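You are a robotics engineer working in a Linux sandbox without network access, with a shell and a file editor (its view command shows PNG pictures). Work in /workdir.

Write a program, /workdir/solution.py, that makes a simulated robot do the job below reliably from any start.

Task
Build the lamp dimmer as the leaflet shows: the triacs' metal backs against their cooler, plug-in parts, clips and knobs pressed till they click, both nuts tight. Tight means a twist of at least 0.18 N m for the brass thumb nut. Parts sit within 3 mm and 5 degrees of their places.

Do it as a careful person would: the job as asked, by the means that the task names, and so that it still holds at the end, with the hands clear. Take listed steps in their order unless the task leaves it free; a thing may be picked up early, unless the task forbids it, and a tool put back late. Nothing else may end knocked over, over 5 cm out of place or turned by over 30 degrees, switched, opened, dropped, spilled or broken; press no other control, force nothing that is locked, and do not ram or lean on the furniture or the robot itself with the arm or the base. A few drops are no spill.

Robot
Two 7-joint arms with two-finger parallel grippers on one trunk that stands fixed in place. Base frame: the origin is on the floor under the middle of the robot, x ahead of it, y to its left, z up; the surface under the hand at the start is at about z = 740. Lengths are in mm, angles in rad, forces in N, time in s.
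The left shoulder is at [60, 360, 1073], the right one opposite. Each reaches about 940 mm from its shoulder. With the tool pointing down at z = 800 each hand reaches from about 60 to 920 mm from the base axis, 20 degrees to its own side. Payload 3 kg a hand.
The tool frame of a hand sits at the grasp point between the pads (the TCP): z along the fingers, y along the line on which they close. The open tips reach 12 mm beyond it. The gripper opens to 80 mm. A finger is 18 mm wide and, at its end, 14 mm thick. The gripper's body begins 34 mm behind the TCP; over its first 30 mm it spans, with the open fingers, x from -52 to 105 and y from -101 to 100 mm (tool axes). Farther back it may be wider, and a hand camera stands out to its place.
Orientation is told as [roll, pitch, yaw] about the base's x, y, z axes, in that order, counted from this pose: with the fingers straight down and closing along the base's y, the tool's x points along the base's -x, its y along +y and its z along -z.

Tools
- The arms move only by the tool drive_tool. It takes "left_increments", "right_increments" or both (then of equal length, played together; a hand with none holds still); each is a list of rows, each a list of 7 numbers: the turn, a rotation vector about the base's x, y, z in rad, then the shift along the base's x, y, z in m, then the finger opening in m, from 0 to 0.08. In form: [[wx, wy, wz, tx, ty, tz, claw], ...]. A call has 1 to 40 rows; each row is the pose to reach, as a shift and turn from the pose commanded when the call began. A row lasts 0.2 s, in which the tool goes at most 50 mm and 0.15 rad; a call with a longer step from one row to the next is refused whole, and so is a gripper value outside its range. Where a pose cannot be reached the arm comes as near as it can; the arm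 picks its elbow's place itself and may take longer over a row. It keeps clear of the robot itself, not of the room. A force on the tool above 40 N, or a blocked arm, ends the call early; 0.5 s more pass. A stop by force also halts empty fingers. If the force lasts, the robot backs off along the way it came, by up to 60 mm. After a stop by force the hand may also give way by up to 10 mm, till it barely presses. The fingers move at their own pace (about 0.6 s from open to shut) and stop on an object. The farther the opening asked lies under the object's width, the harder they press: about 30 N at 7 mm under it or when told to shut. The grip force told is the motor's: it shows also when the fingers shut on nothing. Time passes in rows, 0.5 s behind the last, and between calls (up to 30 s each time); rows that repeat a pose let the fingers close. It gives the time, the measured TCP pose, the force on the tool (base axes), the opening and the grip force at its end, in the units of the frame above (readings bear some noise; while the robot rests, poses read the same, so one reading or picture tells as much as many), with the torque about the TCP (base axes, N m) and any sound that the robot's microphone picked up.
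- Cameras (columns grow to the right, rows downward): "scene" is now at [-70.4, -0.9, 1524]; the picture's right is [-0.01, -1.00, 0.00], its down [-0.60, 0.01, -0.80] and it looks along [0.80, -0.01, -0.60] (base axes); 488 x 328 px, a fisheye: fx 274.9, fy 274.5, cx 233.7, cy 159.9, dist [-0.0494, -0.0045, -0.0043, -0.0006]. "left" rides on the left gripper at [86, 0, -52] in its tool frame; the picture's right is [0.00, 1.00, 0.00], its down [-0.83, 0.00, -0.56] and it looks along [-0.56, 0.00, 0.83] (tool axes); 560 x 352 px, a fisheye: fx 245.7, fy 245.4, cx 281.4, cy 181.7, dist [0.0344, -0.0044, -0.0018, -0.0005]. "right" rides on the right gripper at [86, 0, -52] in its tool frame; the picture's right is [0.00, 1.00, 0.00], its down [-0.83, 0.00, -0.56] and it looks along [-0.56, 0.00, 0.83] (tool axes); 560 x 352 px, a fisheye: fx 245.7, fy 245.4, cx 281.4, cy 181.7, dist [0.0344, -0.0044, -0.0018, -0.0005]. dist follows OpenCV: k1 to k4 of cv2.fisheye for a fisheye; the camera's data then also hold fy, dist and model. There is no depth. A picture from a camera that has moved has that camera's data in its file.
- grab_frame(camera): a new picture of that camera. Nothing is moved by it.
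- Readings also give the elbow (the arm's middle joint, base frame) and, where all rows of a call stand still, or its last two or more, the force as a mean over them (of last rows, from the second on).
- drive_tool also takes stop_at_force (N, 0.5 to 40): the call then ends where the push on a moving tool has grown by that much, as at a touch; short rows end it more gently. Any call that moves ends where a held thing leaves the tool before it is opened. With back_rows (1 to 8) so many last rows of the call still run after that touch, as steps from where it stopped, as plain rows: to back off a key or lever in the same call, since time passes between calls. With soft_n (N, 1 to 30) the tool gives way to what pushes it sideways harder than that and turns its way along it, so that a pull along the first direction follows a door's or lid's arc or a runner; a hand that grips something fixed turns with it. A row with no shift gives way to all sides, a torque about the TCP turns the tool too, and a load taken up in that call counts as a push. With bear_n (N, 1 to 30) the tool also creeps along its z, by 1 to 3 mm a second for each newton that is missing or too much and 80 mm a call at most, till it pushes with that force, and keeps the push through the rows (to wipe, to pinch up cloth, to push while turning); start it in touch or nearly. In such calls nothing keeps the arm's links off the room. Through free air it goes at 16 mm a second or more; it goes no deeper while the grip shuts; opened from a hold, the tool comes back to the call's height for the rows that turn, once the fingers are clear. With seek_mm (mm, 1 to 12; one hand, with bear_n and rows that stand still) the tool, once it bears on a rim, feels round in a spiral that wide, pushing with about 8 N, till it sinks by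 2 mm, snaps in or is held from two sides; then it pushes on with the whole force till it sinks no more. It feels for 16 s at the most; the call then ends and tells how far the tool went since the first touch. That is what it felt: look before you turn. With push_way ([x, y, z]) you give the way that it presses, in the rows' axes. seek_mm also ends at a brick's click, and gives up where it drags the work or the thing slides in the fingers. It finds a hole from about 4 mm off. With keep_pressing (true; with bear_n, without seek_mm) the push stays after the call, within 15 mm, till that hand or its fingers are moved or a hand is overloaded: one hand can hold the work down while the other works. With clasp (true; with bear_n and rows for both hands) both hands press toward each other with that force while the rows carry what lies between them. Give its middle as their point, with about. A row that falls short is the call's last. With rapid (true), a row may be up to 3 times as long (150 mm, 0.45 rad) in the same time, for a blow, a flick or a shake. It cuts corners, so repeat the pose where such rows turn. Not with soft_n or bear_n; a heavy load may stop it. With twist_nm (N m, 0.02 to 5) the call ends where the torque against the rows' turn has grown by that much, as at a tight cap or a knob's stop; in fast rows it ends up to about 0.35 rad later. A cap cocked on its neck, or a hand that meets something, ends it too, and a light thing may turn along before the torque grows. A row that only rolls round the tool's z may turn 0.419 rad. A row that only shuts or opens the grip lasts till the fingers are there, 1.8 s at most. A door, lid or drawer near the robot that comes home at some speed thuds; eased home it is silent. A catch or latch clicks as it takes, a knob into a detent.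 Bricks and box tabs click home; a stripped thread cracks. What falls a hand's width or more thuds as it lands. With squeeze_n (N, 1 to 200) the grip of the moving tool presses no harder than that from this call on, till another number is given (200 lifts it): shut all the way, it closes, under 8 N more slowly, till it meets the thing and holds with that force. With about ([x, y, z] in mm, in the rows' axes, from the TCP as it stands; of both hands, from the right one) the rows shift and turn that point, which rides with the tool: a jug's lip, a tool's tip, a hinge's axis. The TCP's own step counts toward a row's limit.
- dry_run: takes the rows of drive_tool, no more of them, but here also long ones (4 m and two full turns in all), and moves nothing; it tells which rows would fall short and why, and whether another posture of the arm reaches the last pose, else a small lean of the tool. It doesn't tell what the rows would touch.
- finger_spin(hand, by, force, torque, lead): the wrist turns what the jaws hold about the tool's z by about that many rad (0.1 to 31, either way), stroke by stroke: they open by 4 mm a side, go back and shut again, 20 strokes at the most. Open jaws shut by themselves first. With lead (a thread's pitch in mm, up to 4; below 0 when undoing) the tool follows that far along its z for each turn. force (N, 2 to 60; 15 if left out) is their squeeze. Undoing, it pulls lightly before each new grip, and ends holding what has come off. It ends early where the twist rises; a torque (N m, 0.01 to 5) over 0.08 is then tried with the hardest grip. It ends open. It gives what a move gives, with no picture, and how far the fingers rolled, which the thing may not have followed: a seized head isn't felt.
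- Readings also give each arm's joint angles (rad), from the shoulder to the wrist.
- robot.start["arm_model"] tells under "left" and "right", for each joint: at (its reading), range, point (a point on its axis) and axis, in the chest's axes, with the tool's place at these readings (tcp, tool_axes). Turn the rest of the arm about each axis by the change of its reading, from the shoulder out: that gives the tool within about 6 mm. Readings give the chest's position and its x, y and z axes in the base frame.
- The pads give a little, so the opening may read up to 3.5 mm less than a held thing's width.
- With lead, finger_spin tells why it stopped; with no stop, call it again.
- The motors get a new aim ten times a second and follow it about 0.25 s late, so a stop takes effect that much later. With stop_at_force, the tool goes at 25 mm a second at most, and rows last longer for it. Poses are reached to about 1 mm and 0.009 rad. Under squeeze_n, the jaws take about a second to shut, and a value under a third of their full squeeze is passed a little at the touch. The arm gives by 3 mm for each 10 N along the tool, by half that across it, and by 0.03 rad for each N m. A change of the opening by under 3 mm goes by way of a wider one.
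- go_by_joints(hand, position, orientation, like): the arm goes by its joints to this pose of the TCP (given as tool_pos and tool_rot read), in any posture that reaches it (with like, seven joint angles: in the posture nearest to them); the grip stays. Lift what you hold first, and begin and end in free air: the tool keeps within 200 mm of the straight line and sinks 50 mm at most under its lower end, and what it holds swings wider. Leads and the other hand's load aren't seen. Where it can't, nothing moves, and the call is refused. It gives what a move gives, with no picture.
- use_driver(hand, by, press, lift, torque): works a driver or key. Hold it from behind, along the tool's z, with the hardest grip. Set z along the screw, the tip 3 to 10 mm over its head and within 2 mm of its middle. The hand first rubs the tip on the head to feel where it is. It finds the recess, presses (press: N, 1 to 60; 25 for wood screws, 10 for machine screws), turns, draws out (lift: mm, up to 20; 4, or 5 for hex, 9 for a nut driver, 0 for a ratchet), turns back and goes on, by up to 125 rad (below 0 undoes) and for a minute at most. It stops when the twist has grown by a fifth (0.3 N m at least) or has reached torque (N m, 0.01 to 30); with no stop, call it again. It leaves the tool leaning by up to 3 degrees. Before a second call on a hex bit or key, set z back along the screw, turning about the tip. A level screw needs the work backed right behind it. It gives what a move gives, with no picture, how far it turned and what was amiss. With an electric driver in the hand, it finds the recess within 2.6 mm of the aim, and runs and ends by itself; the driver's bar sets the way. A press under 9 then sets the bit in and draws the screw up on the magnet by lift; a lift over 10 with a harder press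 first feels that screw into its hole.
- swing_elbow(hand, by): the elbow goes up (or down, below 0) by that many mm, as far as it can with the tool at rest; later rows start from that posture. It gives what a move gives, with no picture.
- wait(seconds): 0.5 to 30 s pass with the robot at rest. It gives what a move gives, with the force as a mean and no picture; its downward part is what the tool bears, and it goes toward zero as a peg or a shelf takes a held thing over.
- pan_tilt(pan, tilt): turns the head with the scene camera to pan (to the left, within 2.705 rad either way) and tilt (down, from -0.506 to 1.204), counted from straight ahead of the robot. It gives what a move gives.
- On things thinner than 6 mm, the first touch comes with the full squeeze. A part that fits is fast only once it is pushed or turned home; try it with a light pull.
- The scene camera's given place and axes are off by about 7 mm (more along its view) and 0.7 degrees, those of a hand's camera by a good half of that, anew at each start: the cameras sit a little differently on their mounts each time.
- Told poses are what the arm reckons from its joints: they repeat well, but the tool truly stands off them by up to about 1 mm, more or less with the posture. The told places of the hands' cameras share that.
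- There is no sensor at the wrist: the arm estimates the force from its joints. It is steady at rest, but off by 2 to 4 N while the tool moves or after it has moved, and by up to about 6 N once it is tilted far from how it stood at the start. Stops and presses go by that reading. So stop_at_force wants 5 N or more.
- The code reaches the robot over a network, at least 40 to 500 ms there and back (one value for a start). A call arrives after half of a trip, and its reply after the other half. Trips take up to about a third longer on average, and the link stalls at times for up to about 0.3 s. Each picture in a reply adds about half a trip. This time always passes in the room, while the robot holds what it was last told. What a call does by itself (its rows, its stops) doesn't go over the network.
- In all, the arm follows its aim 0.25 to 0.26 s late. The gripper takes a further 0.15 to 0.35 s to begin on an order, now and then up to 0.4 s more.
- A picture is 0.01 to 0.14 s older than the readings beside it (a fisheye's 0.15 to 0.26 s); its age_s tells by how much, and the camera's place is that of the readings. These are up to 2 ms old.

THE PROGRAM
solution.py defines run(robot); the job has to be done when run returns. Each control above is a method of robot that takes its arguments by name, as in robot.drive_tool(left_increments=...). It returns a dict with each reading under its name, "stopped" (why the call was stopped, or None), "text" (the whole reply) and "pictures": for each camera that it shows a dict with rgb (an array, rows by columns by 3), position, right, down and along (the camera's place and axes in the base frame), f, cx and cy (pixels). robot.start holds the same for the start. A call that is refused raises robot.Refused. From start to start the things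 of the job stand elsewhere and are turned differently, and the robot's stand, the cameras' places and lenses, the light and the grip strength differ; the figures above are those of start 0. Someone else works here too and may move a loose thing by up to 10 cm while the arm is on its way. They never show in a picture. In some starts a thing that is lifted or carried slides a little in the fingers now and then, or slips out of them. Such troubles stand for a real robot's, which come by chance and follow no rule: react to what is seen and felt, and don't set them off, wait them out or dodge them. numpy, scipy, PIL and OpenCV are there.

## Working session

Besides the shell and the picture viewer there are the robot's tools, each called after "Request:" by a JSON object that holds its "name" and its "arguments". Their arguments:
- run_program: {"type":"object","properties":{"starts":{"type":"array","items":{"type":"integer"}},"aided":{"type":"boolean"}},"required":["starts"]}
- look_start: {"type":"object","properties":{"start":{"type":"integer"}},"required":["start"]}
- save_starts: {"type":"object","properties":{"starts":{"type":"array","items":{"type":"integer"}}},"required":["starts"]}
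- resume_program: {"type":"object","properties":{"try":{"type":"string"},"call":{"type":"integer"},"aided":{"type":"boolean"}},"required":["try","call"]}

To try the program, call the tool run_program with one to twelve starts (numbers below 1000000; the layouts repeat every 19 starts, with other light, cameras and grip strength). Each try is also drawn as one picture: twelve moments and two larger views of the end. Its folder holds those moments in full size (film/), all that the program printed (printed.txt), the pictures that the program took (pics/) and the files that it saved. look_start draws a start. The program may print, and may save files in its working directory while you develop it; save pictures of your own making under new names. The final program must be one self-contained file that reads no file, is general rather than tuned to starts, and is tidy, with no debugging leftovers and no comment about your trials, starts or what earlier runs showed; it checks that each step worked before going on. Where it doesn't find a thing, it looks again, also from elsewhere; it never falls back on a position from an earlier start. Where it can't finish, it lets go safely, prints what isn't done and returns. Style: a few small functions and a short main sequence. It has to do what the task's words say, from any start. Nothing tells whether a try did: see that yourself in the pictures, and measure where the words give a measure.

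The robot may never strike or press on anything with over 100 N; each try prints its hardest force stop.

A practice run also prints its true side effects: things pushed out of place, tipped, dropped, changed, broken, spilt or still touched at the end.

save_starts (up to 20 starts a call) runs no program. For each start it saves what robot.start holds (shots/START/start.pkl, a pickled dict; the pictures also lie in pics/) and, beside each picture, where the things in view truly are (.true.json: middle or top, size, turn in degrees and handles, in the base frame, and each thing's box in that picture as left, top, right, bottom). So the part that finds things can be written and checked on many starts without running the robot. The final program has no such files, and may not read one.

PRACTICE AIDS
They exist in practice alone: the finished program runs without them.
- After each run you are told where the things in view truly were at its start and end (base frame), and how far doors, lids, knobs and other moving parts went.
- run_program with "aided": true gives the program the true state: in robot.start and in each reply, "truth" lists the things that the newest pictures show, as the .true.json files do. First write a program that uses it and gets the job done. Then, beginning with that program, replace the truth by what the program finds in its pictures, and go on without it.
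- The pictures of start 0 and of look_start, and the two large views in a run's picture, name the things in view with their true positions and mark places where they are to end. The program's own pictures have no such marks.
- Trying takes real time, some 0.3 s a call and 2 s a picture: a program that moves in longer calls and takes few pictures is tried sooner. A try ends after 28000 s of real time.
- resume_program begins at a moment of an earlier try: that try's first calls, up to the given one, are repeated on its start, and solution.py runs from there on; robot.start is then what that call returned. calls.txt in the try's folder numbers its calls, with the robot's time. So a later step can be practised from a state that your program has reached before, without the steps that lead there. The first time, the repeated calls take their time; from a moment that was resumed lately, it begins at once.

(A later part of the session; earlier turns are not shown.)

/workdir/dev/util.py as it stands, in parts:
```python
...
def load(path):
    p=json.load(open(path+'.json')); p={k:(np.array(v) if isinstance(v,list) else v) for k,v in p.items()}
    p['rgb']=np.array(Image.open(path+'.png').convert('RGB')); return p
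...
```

View /tmp/tri.png

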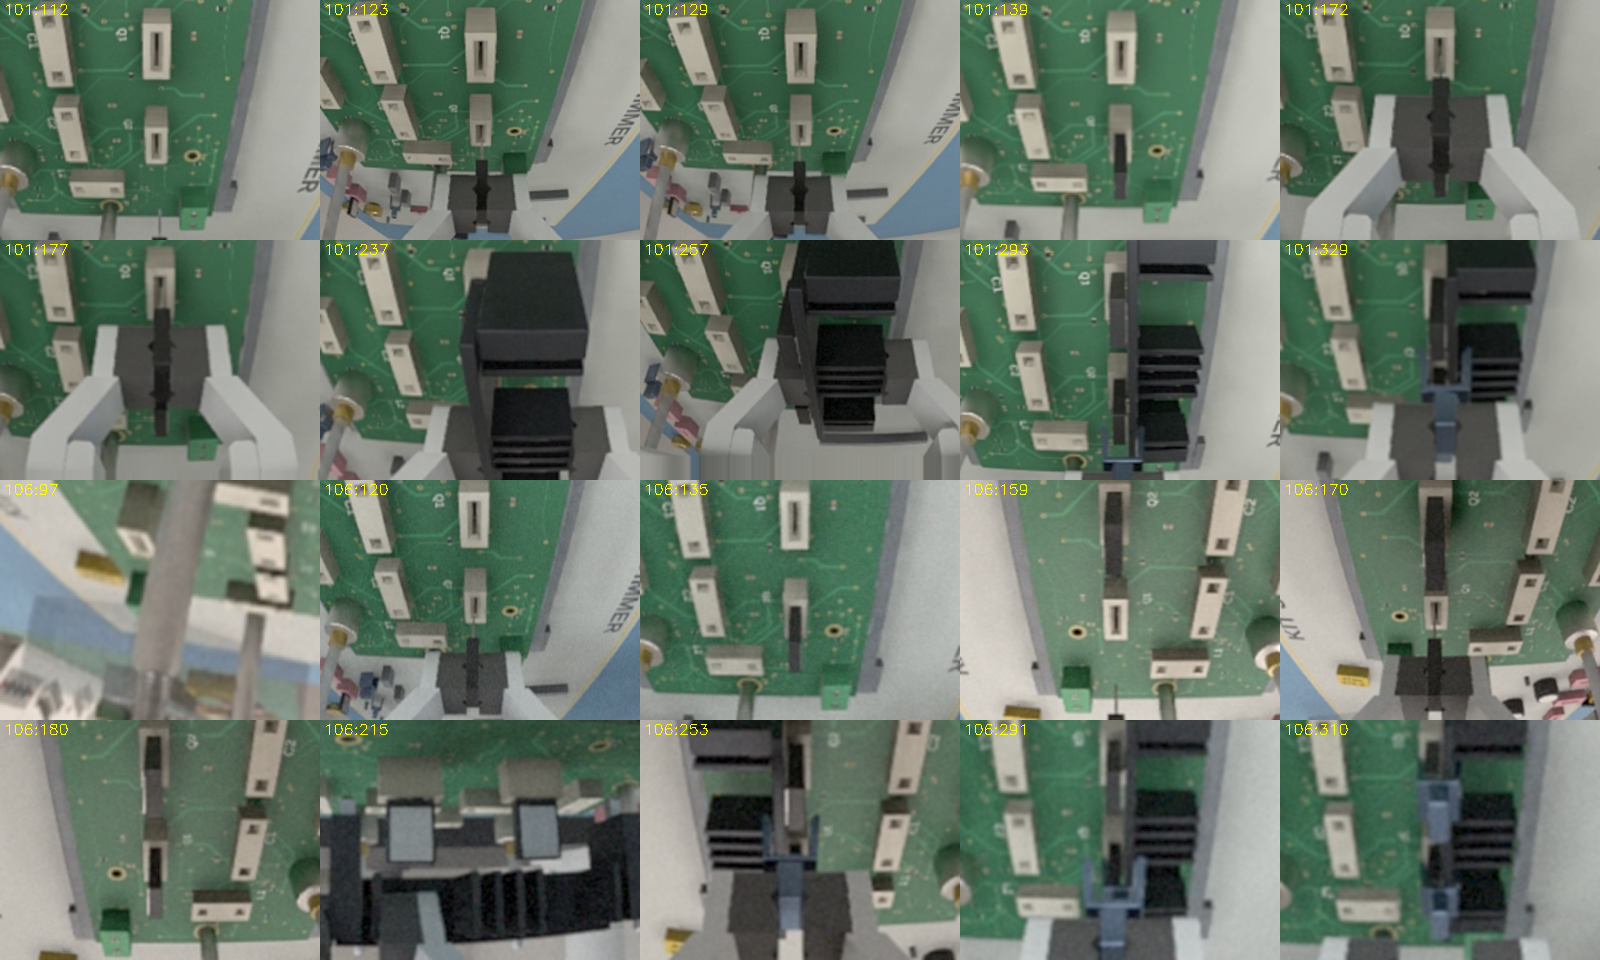

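```bash
cd /workdir && sed -n 430,580p runs/026_start106/calls.txt | awk '{printf "%s:%s:%s  ", $1,$2,substr($4,1,5)} NR%8==0{print ""}'; echo; python3 - <<'E'
import glob,json
for j in sorted(glob.glob('/workdir/runs/026_start106/pics/*.json'),key=lambda s:int(s.split('/')[-1].split('_')[0])):
    k=int(j.split('/')[-1].split('_')[0])
    if 440<k<590:
        c=json.load(open(j)); print(j.split('/')[-1],c['position'],c['along'])
E
```

```text
430:677.2:grab_  431:681.2:drive  432:683.5:go_by  433:683.6:grab_  434:686.9:drive  435:687.0:grab_  436:689.0:drive  437:690.0:drive  
438:691.0:drive  439:692.0:drive  440:693.2:drive  441:695.0:drive  442:698.2:go_by  443:700.6:drive  444:703.5:drive  445:704.5:drive  
446:705.9:drive  447:706.7:drive  448:709.8:go_by  449:710.6:drive  450:713.0:go_by  451:713.1:grab_  452:716.4:go_by  453:716.5:grab_  
454:719.3:drive  455:722.0:go_by  456:722.1:grab_  457:724.4:drive  458:724.5:grab_  459:726.4:drive  460:727.4:drive  461:728.5:drive  
462:729.5:drive  463:730.7:drive  464:732.5:drive  465:734.3:drive  466:735.5:go_by  467:738.4:go_by  468:741.0:go_by  469:741.2:grab_  
470:741.3:grab_  471:742.6:drive  472:742.7:grab_  473:744.6:drive  474:744.7:grab_  475:746.6:drive  476:747.7:drive  477:748.7:drive  
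478:749.7:drive  479:750.9:drive  480:752.1:drive  481:753.5:drive  482:758.4:go_by  483:761.1:go_by  484:761.9:drive  485:762.7:drive  
486:763.7:drive  487:767.4:go_by  488:770.1:go_by  489:772.5:drive  490:774.5:drive  491:776.1:drive  492:777.3:drive  493:779.3:go_by  
494:784.9:go_by  495:785.0:grab_  496:786.9:go_by  497:787.0:grab_  498:791.3:drive  499:792.4:go_by  500:792.5:grab_  501:794.9:drive  
502:795.0:grab_  503:796.9:drive  504:797.9:drive  505:798.9:drive  506:800.0:drive  507:801.2:drive  508:803.0:drive  509:804.4:drive  
510:807.1:go_by  511:809.5:go_by  512:809.6:grab_  513:809.8:grab_  514:811.0:drive  515:811.1:grab_  516:813.1:drive  517:813.2:grab_  
518:815.1:drive  519:816.1:drive  520:817.1:drive  521:818.1:drive  522:819.3:drive  523:820.7:drive  524:822.4:drive  525:826.8:go_by  
526:829.1:go_by  527:830.1:go_by  528:830.3:grab_  529:832.0:drive  530:833.4:drive  531:842.1:go_by  532:842.2:grab_  533:842.4:grab_  
534:843.6:drive  535:844.6:drive  536:845.6:drive  537:845.7:grab_  538:845.9:grab_  539:847.2:drive  540:848.2:drive  541:849.1:drive  
542:849.3:grab_  543:849.5:grab_  544:850.7:drive  545:851.7:drive  546:853.3:drive  547:854.9:drive  548:857.0:drive  549:858.4:drive  
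550:858.5:grab_  551:858.7:grab_  552:862.5:go_by  553:864.3:go_by  554:865.4:go_by  555:865.5:grab_  556:867.5:go_by  557:867.6:grab_  
558:873.6:go_by  559:875.0:drive  560:877.4:go_by  561:877.5:grab_  562:879.9:drive  563:880.0:grab_  564:881.9:drive  565:883.0:drive  
566:884.0:drive  567:885.0:drive  568:886.4:drive  569:888.2:drive  570:889.8:drive  571:890.9:go_by  572:893.7:go_by  573:896.3:go_by  
574:896.4:grab_  575:896.6:grab_  576:897.8:drive  577:897.9:grab_  578:899.8:drive  579:900.0:grab_  580:901.9:drive  
441_left.json [271.7, 230.6, 898.8] [0.8085, -0.469, -0.3555]
442_right.json [550.7, -2.0, 893.9] [0.004, 0.3975, -0.9176]
446_left.json [271.9, 230.7, 898.9] [0.8086, -0.4689, -0.3553]
447_right.json [552.6, 1.3, 890.0] [0.0013, 0.3864, -0.9223]
451_left.json [271.9, 230.6, 898.9] [0.8087, -0.4689, -0.3553]
452_right.json [551.6, 3.7, 891.8] [0.0007, 0.3701, -0.929]
462_left.json [271.8, 230.6, 898.9] [0.8086, -0.4689, -0.3554]
463_right.json [551.0, 11.2, 924.8] [0.0071, 0.3893, -0.9211]
466_left.json [401.4, 383.1, 837.8] [0.6569, -0.377, -0.653]
470_left.json [414.9, 510.4, 825.3] [0.6598, -0.3798, -0.6484]
474_left.json [521.6, 441.9, 925.1] [0.657, -0.3782, -0.6522]
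476_left.json [717.6, 350.8, 976.2] [0.0023, -0.1608, -0.987]
479_left.json [606.7, 457.6, 946.3] [0.2881, -0.5001, -0.8166]
481_left.json [604.5, 456.8, 911.7] [0.2889, -0.4998, -0.8166]
498_left.json [453.3, 403.0, 862.0] [0.4895, -0.0015, -0.872]
500_left.json [415.2, 515.0, 826.1] [0.6566, -0.3773, -0.6531]
503_left.json [487.1, 479.6, 882.2] [-0.0404, -0.4674, -0.8831]
505_left.json [484.4, 482.6, 848.1] [-0.0329, -0.4606, -0.887]
516_left.json [609.9, -108.7, 914.3] [-0.5173, -0.7138, -0.4722]
517_right.json [578.6, -293.4, 976.4] [-0.3382, 0.7565, -0.5598]
519_right.json [576.4, -279.9, 974.3] [-0.3307, 0.7545, -0.5669]
521_right.json [576.2, -255.7, 971.2] [-0.3253, 0.7602, -0.5624]
543_right.json [454.3, -31.5, 862.4] [-0.3741, -0.6585, -0.653]
545_right.json [481.8, -137.3, 852.6] [-0.7581, 0.002, -0.6521]
549_right.json [516.8, -49.5, 861.5] [-0.6457, -0.2437, -0.7236]
551_right.json [511.5, -51.4, 827.0] [-0.643, -0.2472, -0.7249]
561_right.json [525.2, -265.0, 828.3] [-0.0029, 0.9692, 0.2465]
562_left.json [438.8, -106.1, 1005.9] [0.5616, -0.4147, -0.716]
564_left.json [439.1, -113.1, 993.6] [0.5615, -0.421, -0.7123]
566_left.json [439.1, -123.6, 970.4] [0.56, -0.434, -0.7056]
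578_left.json [512.0, 100.2, 899.3] [0.005, -0.5604, -0.8283]
582_left.json [512.2, 104.6, 870.5] [0.0027, -0.5882, -0.8088]
583_right.json [738.0, -128.6, 873.1] [-0.4658, 0.8104, -0.3553]
587_left.json [513.2, 104.4, 868.9] [0.0034, -0.574, -0.8188]
588_right.json [738.0, -128.8, 873.2] [-0.4657, 0.8105, -0.3555]
```

```bash
cd /workdir && cat src/e_arm.py src/f_cell.py
```

```text
# ---------------------------------------------------------------- arms

DOWN = pose(axes=np.diag([-1., 1., -1.]))


class Arm:
    """One arm: its kinematics, its moves and its camera."""

    def __init__(self, robot, side):
        self.robot, self.side, self.sign = robot, side, 1 if side == 'left' else -1
        model = robot.start['arm_model'][side]
        chest = pose(robot.start['chest position'], np.array(robot.start['chest axes']).T)
        self.zero, self.limits = np.array(model['at']), np.array(model['range'])
        self.pivots, self.axes = apply(chest, np.array(model['point'])), unit(np.array(model['axis']) @ chest[:3, :3].T)
        self.rest = chest @ pose(model['tcp'], np.array(model['tool_axes']).T)
        self.cross = np.cross(np.eye(3), self.axes[:, None])
        self.held, self.grip, self.pinch, self.heard_pop = None, np.eye(4), np.zeros(3), False
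        self.read(robot.start)
        self.aim, self.opening = self.T, self.width
        self.mount = self.told_mount = inv(self.T) @ camera_pose(robot.start['pictures'][side])
        self.white = np.ones(3)

    def read(self, reply):
        def value(name):
            return np.array(reply[f'{self.side}_{name}'], float)
        self.reply, self.q, self.width = reply, value('joint angles'), float(value('width'))
        self.T = pose(value('tool_pos'), Rotation.from_euler('xyz', value('tool_rot')).as_matrix()) @ DOWN
        self.force, self.squeeze = value('ft_force'), float(value('grip_force'))
        self.heard_pop |= 'pop' in reply.get('heard', '')
        if self.held:
            self.held.T = self.T @ self.grip
        return reply

    def frames(self, q):
        """For rows of joint angles: the tool's poses, the joints' places and their axes."""
        angle = (q - self.zero)[..., None, None]
        steps = np.zeros(q.shape + (4, 4))
        steps[..., :3, :3] = np.eye(3) + np.sin(angle) * self.cross + (1 - np.cos(angle)) * (self.cross @ self.cross)
        steps[..., :3, 3], steps[..., 3, 3] = self.pivots - (steps[..., :3, :3] @ self.pivots[..., None])[..., 0], 1
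        for k in range(1, 7):
            steps[:, k] = steps[:, k - 1] @ steps[:, k]
        turns = steps[..., :3, :3]
        pivots = (turns @ self.pivots[..., None])[..., 0] + steps[..., :3, 3]
        return steps[:, 6] @ self.rest, pivots, (turns @ self.axes[..., None])[..., 0]

    def solve(self, poses, near=None):
        """Joint angles for each pose, with the elbow up, and a cost that is infinite out of reach."""
        seeds = np.array([[0, .3, 0, 1.8, 0, 1.2, roll] for roll in (-2.7, -.8, 1.1)])
        q = np.tile(seeds, (len(poses), 1)) if near is None else np.array(np.broadcast_to(near, (len(poses), 7)))
        goal = np.repeat(poses, len(q) // len(poses), 0)
        low, high = self.limits[:, 0] + .2, self.limits[:, 1] - .2
        low[3] = .7
        liked, stiff = np.array([0, 0, 0, 2, 0, 1.1, -.8]), np.array([.05, .02, 1, .02, .05, .05, .01])
        for damping in np.geomspace(.02, 2e-5, 22):
            tool, pivots, axes = self.frames(q)
            twist = np.cross(tool[:, :3, :3], goal[:, :3, :3], axis=1).sum(2) / 2
            miss = np.c_[(goal - tool)[:, :3, 3] / 300, unit(twist) * np.radians(apart(tool, goal)[1])[:, None]]
            slopes = np.concatenate([np.cross(axes, tool[:, None, :3, 3] - pivots) / 300, axes], 2)
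            over = q - np.clip(q, low + .15, high - .15)
            weight = damping * (stiff + .2 + 20 * (over != 0))
            pull = damping * (stiff * (liked - q) - 20 * over)
            step = np.linalg.solve(slopes @ slopes.swapaxes(1, 2) + weight[:, None] * np.eye(7),
                                   slopes @ miss[..., None] + pull[..., None])[..., 0]
            q = np.clip(q + step * np.minimum(1, .5 / (np.abs(step).max(1, keepdims=True) + 1e-9)), low, high)
        mm, degrees = apart(self.frames(q)[0], goal)
        cramped = np.abs(q - np.clip(q, low + .25, high - .25)).sum(1)
        cost = np.abs(q[:, 2]) + .1 * np.abs(q - self.q).sum(1) + 3 * cramped
        cost = np.where((mm < 1.5) & (degrees < .5), cost, np.inf).reshape(len(poses), -1)
        row, best = np.arange(len(poses)), cost.argmin(1)
        return q.reshape(len(poses), -1, 7)[row, best], cost[row, best]

    def links(self, q):
        """Poses of balls that cover the arm from the elbow to the wrist; the forearm has a bar on its inner side."""
        _, pivots, axes = self.frames(q)
        wrist, back, inward = pivots[:, 5], self.sign * axes[:, 4], -self.sign * axes[:, 5]
        places = np.stack([pivots[:, 2], *(pivots[:, 3] + 45 * side * axes[:, 3] for side in BOTH),
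                           *(wrist + far * back for far in (0, 90, 180, 270, 360)),
                           *(wrist + far * back + 48 * inward for far in (0, 100))], 1)
        return nudge(np.concatenate([places, 0 * places], 2).reshape(-1, 6))

    def body(self):
        """The hand and the arm as things."""
        return [Thing(hand(round(self.width * 2) / 2), self.T)] + [Thing(LINK, T) for T in self.links(self.q[None])]

    def room(self, q, things, limit=25., tools=None, load=True):
        """How far the hand, its load and the arm stay from the things at rows of joint angles."""
        tools = self.frames(q)[0] if tools is None else tools
        gap = np.minimum(gaps(hand(round(self.width)), tools, things, limit),
                         gaps(LINK, self.links(q), things, limit).reshape(len(q), -1).min(1))
        if self.held and load:
            gap = np.minimum(gap, gaps(self.held.shape, tools @ self.grip, things, limit))
        return gap

    def keeps_clear(self, path, things, margin):
        """Whether rows of joint angles keep a margin to the things; near the ends, as much as there is."""
        places, room = self.frames(path)[0][:, :3, 3], self.room(path, things, margin)
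        needed = np.minimum(*(room[end] + np.clip(norm(places - places[end]) - 15, 0, None) / 12 for end in (0, -1)))
        return (room >= np.minimum(needed, margin) - 1.5).all()

    def swing(self, q, T=None, splits=3):
        """Goes to a posture by the joints; where that is refused, in shorter stretches and at last by rows."""
        way = np.linspace(self.q, q, 9)
        tools = self.frames(way)[0]
        T = tools[-1] if T is None else T
        with warnings.catch_warnings():
            warnings.simplefilter('ignore')
            angles = Rotation.from_matrix((T @ DOWN)[:3, :3]).as_euler('xyz')
        try:
            self.read(self.robot.go_by_joints(hand=self.side, position=T[:3, 3].tolist(),
                                              orientation=angles.tolist(), like=q.tolist()))
            self.aim = T
        except self.robot.Refused:
            if splits and np.abs(q - self.q).max() > .9:
                self.swing(way[4], None, splits - 1)
                return self.swing(q, T, splits - 1)
            self.move(*tools[1:-1], T, pace=30, rest=1)
        if self.reply['stopped'] or apart(self.T, T)[0] > 10:
            self.aim = self.T
            raise Trouble(f'the {self.side} arm did not get there: {self.reply["stopped"] or "it fell short"}')

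    def move(self, *poses, opening=None, pace=35., rest=0, **options):
        """Drives the tool along straight lines through the poses; returns the reply."""
        self.opening = self.opening if opening is None else float(np.clip(opening, 0, 80))
        start, path = self.aim, [self.aim]
        for T in poses:
            last = path[-1]
            way, spin = (T - last)[:3, 3], Rotation.from_matrix(T[:3, :3] @ last[:3, :3].T).as_rotvec()
            count = int(max(norm(way) / pace, norm(spin) / .12)) + 1
            path += [pose(last[:3, 3] + way * k, Rotation.from_rotvec(spin * k).as_matrix() @ last[:3, :3])
                     for k in np.arange(1, count + 1) / count]
        rows = [[*Rotation.from_matrix(T[:3, :3] @ start[:3, :3].T).as_rotvec().tolist(),
                 *((T[:3, 3] - start[:3, 3]) / 1000).tolist(), self.opening / 1000]
                for T in (path[1:] or path) + path[-1:] * rest]
        if len(rows) > 40:
            raise Trouble('the way is too long for one move')
        reply = self.read(self.robot.drive_tool(**{f'{self.side}_increments': rows}, **options))
        gave_way = reply['stopped'] or 'bear_n' in options or 'soft_n' in options or apart(self.T, path[-1])[0] > 8
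        self.aim = self.T if gave_way else path[-1]
        return reply

    def steer(self, T, **options):
        """Goes straight to a pose and takes up what the arm falls short of it."""
        for _ in range(3):
            self.move(T @ inv(self.T) @ self.aim, pace=15, rest=1, **options)
            mm, degrees = apart(self.T, T)
            if self.reply['stopped'] or mm < .2 and degrees < .3:
                break

    def look(self, hands):
        picture = self.robot.grab_frame(camera=self.side)['pictures'][self.side]
        view = View(picture, self.T @ self.mount, hands, self.white)
        view.arm, view.tool = self, self.T
        return view


def camera_pose(picture):
    u, _, v = np.linalg.svd(np.array([picture['right'], picture['down'], picture['along']]).T)
    return pose(picture['position'], u @ v)


# ---------------------------------------------------------------- the work place

class Cell:
    """The two arms and all that is known to stand on the bench."""

    def __init__(self, robot):
        self.robot, self.arms = robot, [Arm(robot, 'left'), Arm(robot, 'right')]
        self.kit, self.ground = np.eye(4), None
        self.fixed, self.leaflet, self.built, self.loose = [], [], [], []
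        self.failed_grips, self.blocked_pushes, self.moved_kinds, self.rummaged = [], [], [], False
        self.mishaps = Trouble, ValueError, robot.Refused

    def set_kit(self, T):
        self.kit, self.fixed = T, [Thing(shape, T) for shape in (KIT, TABLE, WALL, *HOLDERS)]

    def things(self, *left_out):
        return [t for t in self.fixed + self.leaflet + self.built + self.loose if t not in left_out]

    def open_seats(self, kind):
        board = self.built[0].T if self.built else self.kit @ shift(z=21.6)
        return [board @ seat for seat in kind.seats
                if not any(part.kind is kind and apart(part.T, board @ seat)[0] < 10 for part in self.built)]

    def other(self, arm):
        return self.arms[1 - self.arms.index(arm)]

    def obstacles(self, arm):
        return self.things(arm.held) + self.other(arm).body()

    def look(self, arm):
        return arm.look(arm.body()[:1] + self.other(arm).body())

    def home(self, arm):
        return shift(430, 350 * arm.sign, 1030) @ DOWN

    def is_parked(self, arm):
        return norm((arm.T - self.home(arm))[:2, 3]) < 10 and arm.T[2, 3] > 1020

    def park(self, arm):
        if not self.is_parked(arm):
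            self.travel(arm, self.home(arm))

    def travel(self, arm, T, q=None):
        """Takes the hand through free air to a pose, by a way that is clear; a parked arm makes way for it."""
        if q is None:
            q, cost = (a[0] for a in arm.solve(T[None]))
            if np.isinf(cost):
                raise Trouble(f'a pose is out of reach of the {arm.side} arm')
        other = self.other(arm)
        parked_low = self.is_parked(other) and other.T[2, 3] < 1200
        if parked_low and arm.room(np.linspace(arm.q, q, 9), other.body(), 50).min() < 50:
            self.travel(other, shift(z=370) @ self.home(other))
        way = self.way(arm, T, q)
        if not way:
            raise Trouble(f'no clear way for the {arm.side} arm')
        for stop in way[:-1]:
            arm.swing(stop)
        arm.swing(q, T)

    def way(self, arm, T, q):
        """The postures of the first clear route to a pose, or None."""
        things = self.obstacles(arm)
        for route in self.routes(arm, T, q) if arm.room(q[None], things)[0] > -1 else []:
            stops = [arm.q, *route, q]
            path = np.vstack([np.linspace(a, b, int(np.abs(b - a) @ [40, 40, 25, 30, 12, 12, 6]) + 2)
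                              for a, b in zip(stops, stops[1:])])
            if arm.keeps_clear(path, things, 18):
                return stops[1:]

    def routes(self, arm, T, q):
        """Lists of stops on the way, from the straight way to wide detours."""
        yield []
        home = arm.solve(self.home(arm)[None])[0][0]
        for lift, back, away in ((70, 0, 0), (0, 0, 70), (140, 40, 0), (60, 120, 0), (80, 0, 120), (220, 100, 0)):
            raised = [shift(*unit(arm.pivots[0, :2] - P[:2, 3]) * back, lift) @ P @ shift(z=-away) for P in (arm.T, T)]
            first, last = arm.solve(np.array(raised), np.array([arm.q, q]))[0]
            yield from ([first], [last], [first, last], [first, home, last])

    def viewpoint(self, arm, target, near, seen=(), along=(0, 0, 0), avoid=()):
        """A pose from which the camera sees the target points well, unlike the views seen, and along a line."""
        centre = target.mean(0)
        tools = VIEW_TURNS.copy()
        sight = (tools @ arm.mount)[:, :3, :3] @ VIEW_SPOTS[:, :, None]
        distance = VIEW_RANGES * near
        tools[:, :3, 3] = centre - sight[..., 0] * distance[:, None] - tools[:, :3, :3] @ arm.mount[:3, 3]
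        cost = 2.5 * np.log(VIEW_RANGES) + apart(tools, arm.T)[1] / 150 + 2 * (1 - VIEW_SPOTS[:, 2])
        cost += 1 + tools[:, 2, 2]
        cost -= 4 * np.abs(sight[..., 0] @ along)
        for view in seen:
            cost += 4 * np.clip((sight[..., 0] @ unit(centre - view.eye)) ** 2 - .35, 0, 1)
        eyes = np.repeat((tools @ arm.mount)[:, :3, 3], len(target), 0)
        rays = np.tile(target, (len(tools), 1)) - eyes
        walls = [Thing(COVER_WALLS, part.T) for part in self.loose if part.shape is COVER]
        hidden = cast(self.obstacles(arm) + walls, eyes, unit(rays))[0] < norm(rays) - 2
        cost += 5 * hidden.reshape(len(tools), -1).mean(1)
        things, best = self.obstacles(arm) + list(avoid), (np.inf,)
        for chunk in np.array_split(np.argsort(cost), len(cost) // 60):
            if cost[chunk[0]] + 1.5 >= best[0]:
                break
            chunk = chunk[np.minimum(*(gaps(hand(width), tools[chunk], things, 20) for width in (0, 80))) >= 20]
            if len(chunk):
                q, strain = arm.solve(tools[chunk])
                strain += (45 - arm.room(q, self.other(arm).body(), 45)) / 12
                total = np.where(arm.room(q, things, 20) >= 18, cost[chunk] + strain, np.inf)
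                goal = tools[chunk[total.argmin()]], q[total.argmin()]
                if total.min() < best[0] and (self.is_parked(self.other(arm)) or self.way(arm, *goal)):
                    best = total.min(), *goal
        if np.isinf(best[0]):
            raise Trouble('no place to look from')
        return best[1:]


VIEW_TURNS, VIEW_SPOTS, VIEW_RANGES = (np.array(column) for column in zip(*[
    (turn('z', yaw) @ turn('y', pitch) @ DOWN, unit(np.array([across, down, 1])), far)
    for yaw in range(0, 360, 30) for pitch in (-35, -15, 5, 25) for across in (-.5, 0, .5) for down in (-.35, .05)
    for far in (1, 1.25, 1.55, 1.9, 2.3, 2.8)]))


# ---------------------------------------------------------------- first look round

def ground_map(views, T, xs, ys, value):
    """The mean over the views of a value of the colours, on a grid in the plane z = 0 of a frame."""
    points = apply(T, lattice(xs, ys))
    total, count = 0, 1e-3
    for view in views:
        pixels = view.project(points)
        total, count = total + value(view.colours(pixels)) * view.shows(pixels), count + view.shows(pixels)
    return total / count


def blueness(rgb):
    return np.clip(np.log((np.abs(rgb[..., 2]) + 8) / (np.abs(rgb[..., 0]) + 8)), -.3, .7)


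def find_pale(views, T, xs, ys, yaws, outside):
    """The pose, in a plane, at which pale turns into the table's blue along an outline.

    outside(points) tells how far points lie outside of the outline."""
    blue = cv2.GaussianBlur(ground_map(views, T, xs, ys, blueness).astype(np.float32), None, 1.5)
    grid = np.stack(np.meshgrid(np.arange(-420., 421, 4), np.arange(-420., 421, 4), indexing='ij'), -1)
    best = []
    for yaw in yaws:
        far = outside(grid @ turn('z', yaw)[:2, :2])
        rim = np.sign(far) * (np.abs(far) < 26)
        answer = cv2.filter2D(blue - blue.mean(), -1, rim.astype(np.float32), borderType=cv2.BORDER_CONSTANT)
        i, j = np.unravel_index(answer.argmax(), answer.shape)
        best.append((answer.max(), xs[i], ys[j], yaw))
    _, x, y, yaw = max(best)
    return T @ shift(x, y) @ turn('z', yaw)


def find_kit(views):
    return find_pale(views, shift(z=748), np.arange(150., 1200, 4), np.arange(-750., 750, 4), range(-114, -65, 3),
                     lambda p: (np.abs(p) - [380, 150]).max(-1))


def find_leaflet(views, kit):
    return find_pale(views, kit @ shift(z=-8), np.arange(-500., 500, 4), np.arange(156., 480, 4), range(-30, 31, 2),
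                     lambda p: np.maximum(np.abs(p[..., 0]) - 210, -p[..., 1]) + 99 * (p[..., 1] > 50))


def balance(cell, arm, views):
    """Scales the camera's colours so that the mat is white."""
    points = apply(cell.kit, np.array([(x, y, 0.) for x in range(-360, 361, 15) for y in range(-135, 136, 15)
                                       if abs(x) > 130 or abs(y) > 95]))
    seen = np.vstack([view.colours(view.project(points)[None])[0][view.shows(view.project(points))] for view in views])
    light = np.argsort(seen.sum(1))[int(.5 * len(seen)):int(.9 * len(seen))]
    white = np.median(seen[light], 0)
    arm.white = arm.white * white
    for view in views:
        view.rgb /= white.astype(np.float32)


def centre_on_pads(arm, views):
    """Shifts the camera's mount till the pads fall on what is dark in all its pictures."""
    steps = np.array(list(itertools.product(np.arange(-15, 15.1, 1.5), repeat=3)))
    score = 0
    for view in views:
        pads = Thing(view.hands[0].shape, np.eye(4))
        camera, view.T = view.T, arm.mount
        point, _, normal, contrast = outline(view, pads, [], 80)
        view.T = camera
        pixels = view.pixels(apply(inv(arm.mount), point) - steps[:, None])
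        light = View.colours(view, (pixels + 2 * normal)).mean(-1) - View.colours(view, (pixels - 2 * normal)).mean(-1)
        score = score + np.clip(light, -.3, .3) @ np.sign(contrast.mean(1))
    arm.mount = arm.mount @ shift(*steps[score.argmax()])


def calibrate(cell, views):
    """Finds the kit's pose and how the cameras sit, from the edges of the kit and of the fingers."""
    def placed(step):
        return cell.kit @ nudge(step[:6]), [arm.mount @ nudge(s) for arm, s in zip(cell.arms, step[6:].reshape(2, 6))]

    def sights(step):
        (kit, mounts), rows = placed(step), []
        for view in views:
            camera, kit_things = view.tool @ mounts[cell.arms.index(view.arm)], [Thing(KIT, kit), Thing(TABLE, kit)]
            rows += [(view, camera, kit_things[0], kit_things[1:] + view.hands),
                     (view, camera, view.hands[0], kit_things)]
        return rows

    for spread, reaches in (([10, 10, 1, 1e-6, 1e-6, .03] + ([1.5] * 3 + [.01] * 3) * 2, (12, 9, 6, 4)),
                            ([3, 3, 1, 1e-6, 1e-6, .01] + ([2] * 3 + [.01] * 3) * 2, (3, 3, 2, 2))):
        step, evidence = adjust(sights, spread, reaches)
        kit, (cell.arms[0].mount, cell.arms[1].mount) = placed(step)
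        cell.set_kit(kit)
    for view in views:
        view.T = view.tool @ view.arm.mount
    return evidence.mean()


def sweep(cell, arm, shifted=0):
    """Pictures from above of the arm's half of the bench, with the fingers at several openings."""
    cell.park(cell.other(arm))
    views = []
    for x, y, yaw, opening in ((360, -210, 0, 80), (380, -50, 0, 80), (200, -40, 0, 55), (170, -210, 0, 55),
                               (0, -150, 0, 30), (110, -20, 75, 80)):
        eye = apply(cell.kit, np.array([[-arm.sign * (x + shifted), y + shifted, 225.]]))[0]
        tools = np.array([turn('z', -arm.sign * yaw) @ turn('y', pitch) @ DOWN for pitch in (8, 0, -8, -16, -24)])
        tools[:, :3, 3] = eye - tools[:, :3, :3] @ arm.mount[:3, 3]
        q, cost = arm.solve(tools)
        good = np.flatnonzero(np.isfinite(cost) & (arm.room(q, cell.obstacles(arm)) > 15))
        if len(good):
            if abs(opening - arm.opening) > 1:
                arm.move(opening=opening)
            cell.travel(arm, tools[good[0]], q[good[0]])
            views.append(cell.look(arm))
    return views


def get_bearings(cell):
    """Finds the kit and calibrates the cameras; returns pictures of the whole bench."""
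    views = [View(picture, camera_pose(picture), [], np.ones(3)) for picture in cell.robot.start['pictures'].values()]
    for shifted in 0, 25, -25:
        cell.set_kit(find_kit(views))
        cell.leaflet, views = [Thing(LEAFLET, cell.kit @ shift(x, 180, -8)) for x in (-400, 0, 400)], []
        for arm in cell.arms:
            arm.mount = arm.told_mount
            own = sweep(cell, arm, shifted)
            balance(cell, arm, own)
            centre_on_pads(arm, own)
            views += own
        if calibrate(cell, views) > .3:
            cell.leaflet, cell.ground = [Thing(LEAFLET, find_leaflet(views, cell.kit))], Ground(cell.kit)
            return views
    raise Trouble('the kit is not to be seen')
```

```bash
cd /workdir && ls runs/026_start106/film; python3 - <<'E'
import cv2,numpy as np
d='/workdir/runs/026_start106/pics/'
ims=[]
for n in '516_left 517_right 521_right 543_right 545_right 551_right'.split():
    im=cv2.imread(d+n+'.png'); cv2.putText(im,n,(5,16),0,.6,(0,255,255),1); ims.append(im)
cv2.imwrite('/tmp/a.png',np.vstack([np.hstack(ims[:3]),np.hstack(ims[3:])]))
E
```

```text
00_0s.png
01_70s.png
02_107s.png
03_180s.png
04_252s.png
05_395s.png
06_545s.png
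07_787s.png
08_920s.png
09_1134s.png
10_1399s.png
11_1787s.png
```

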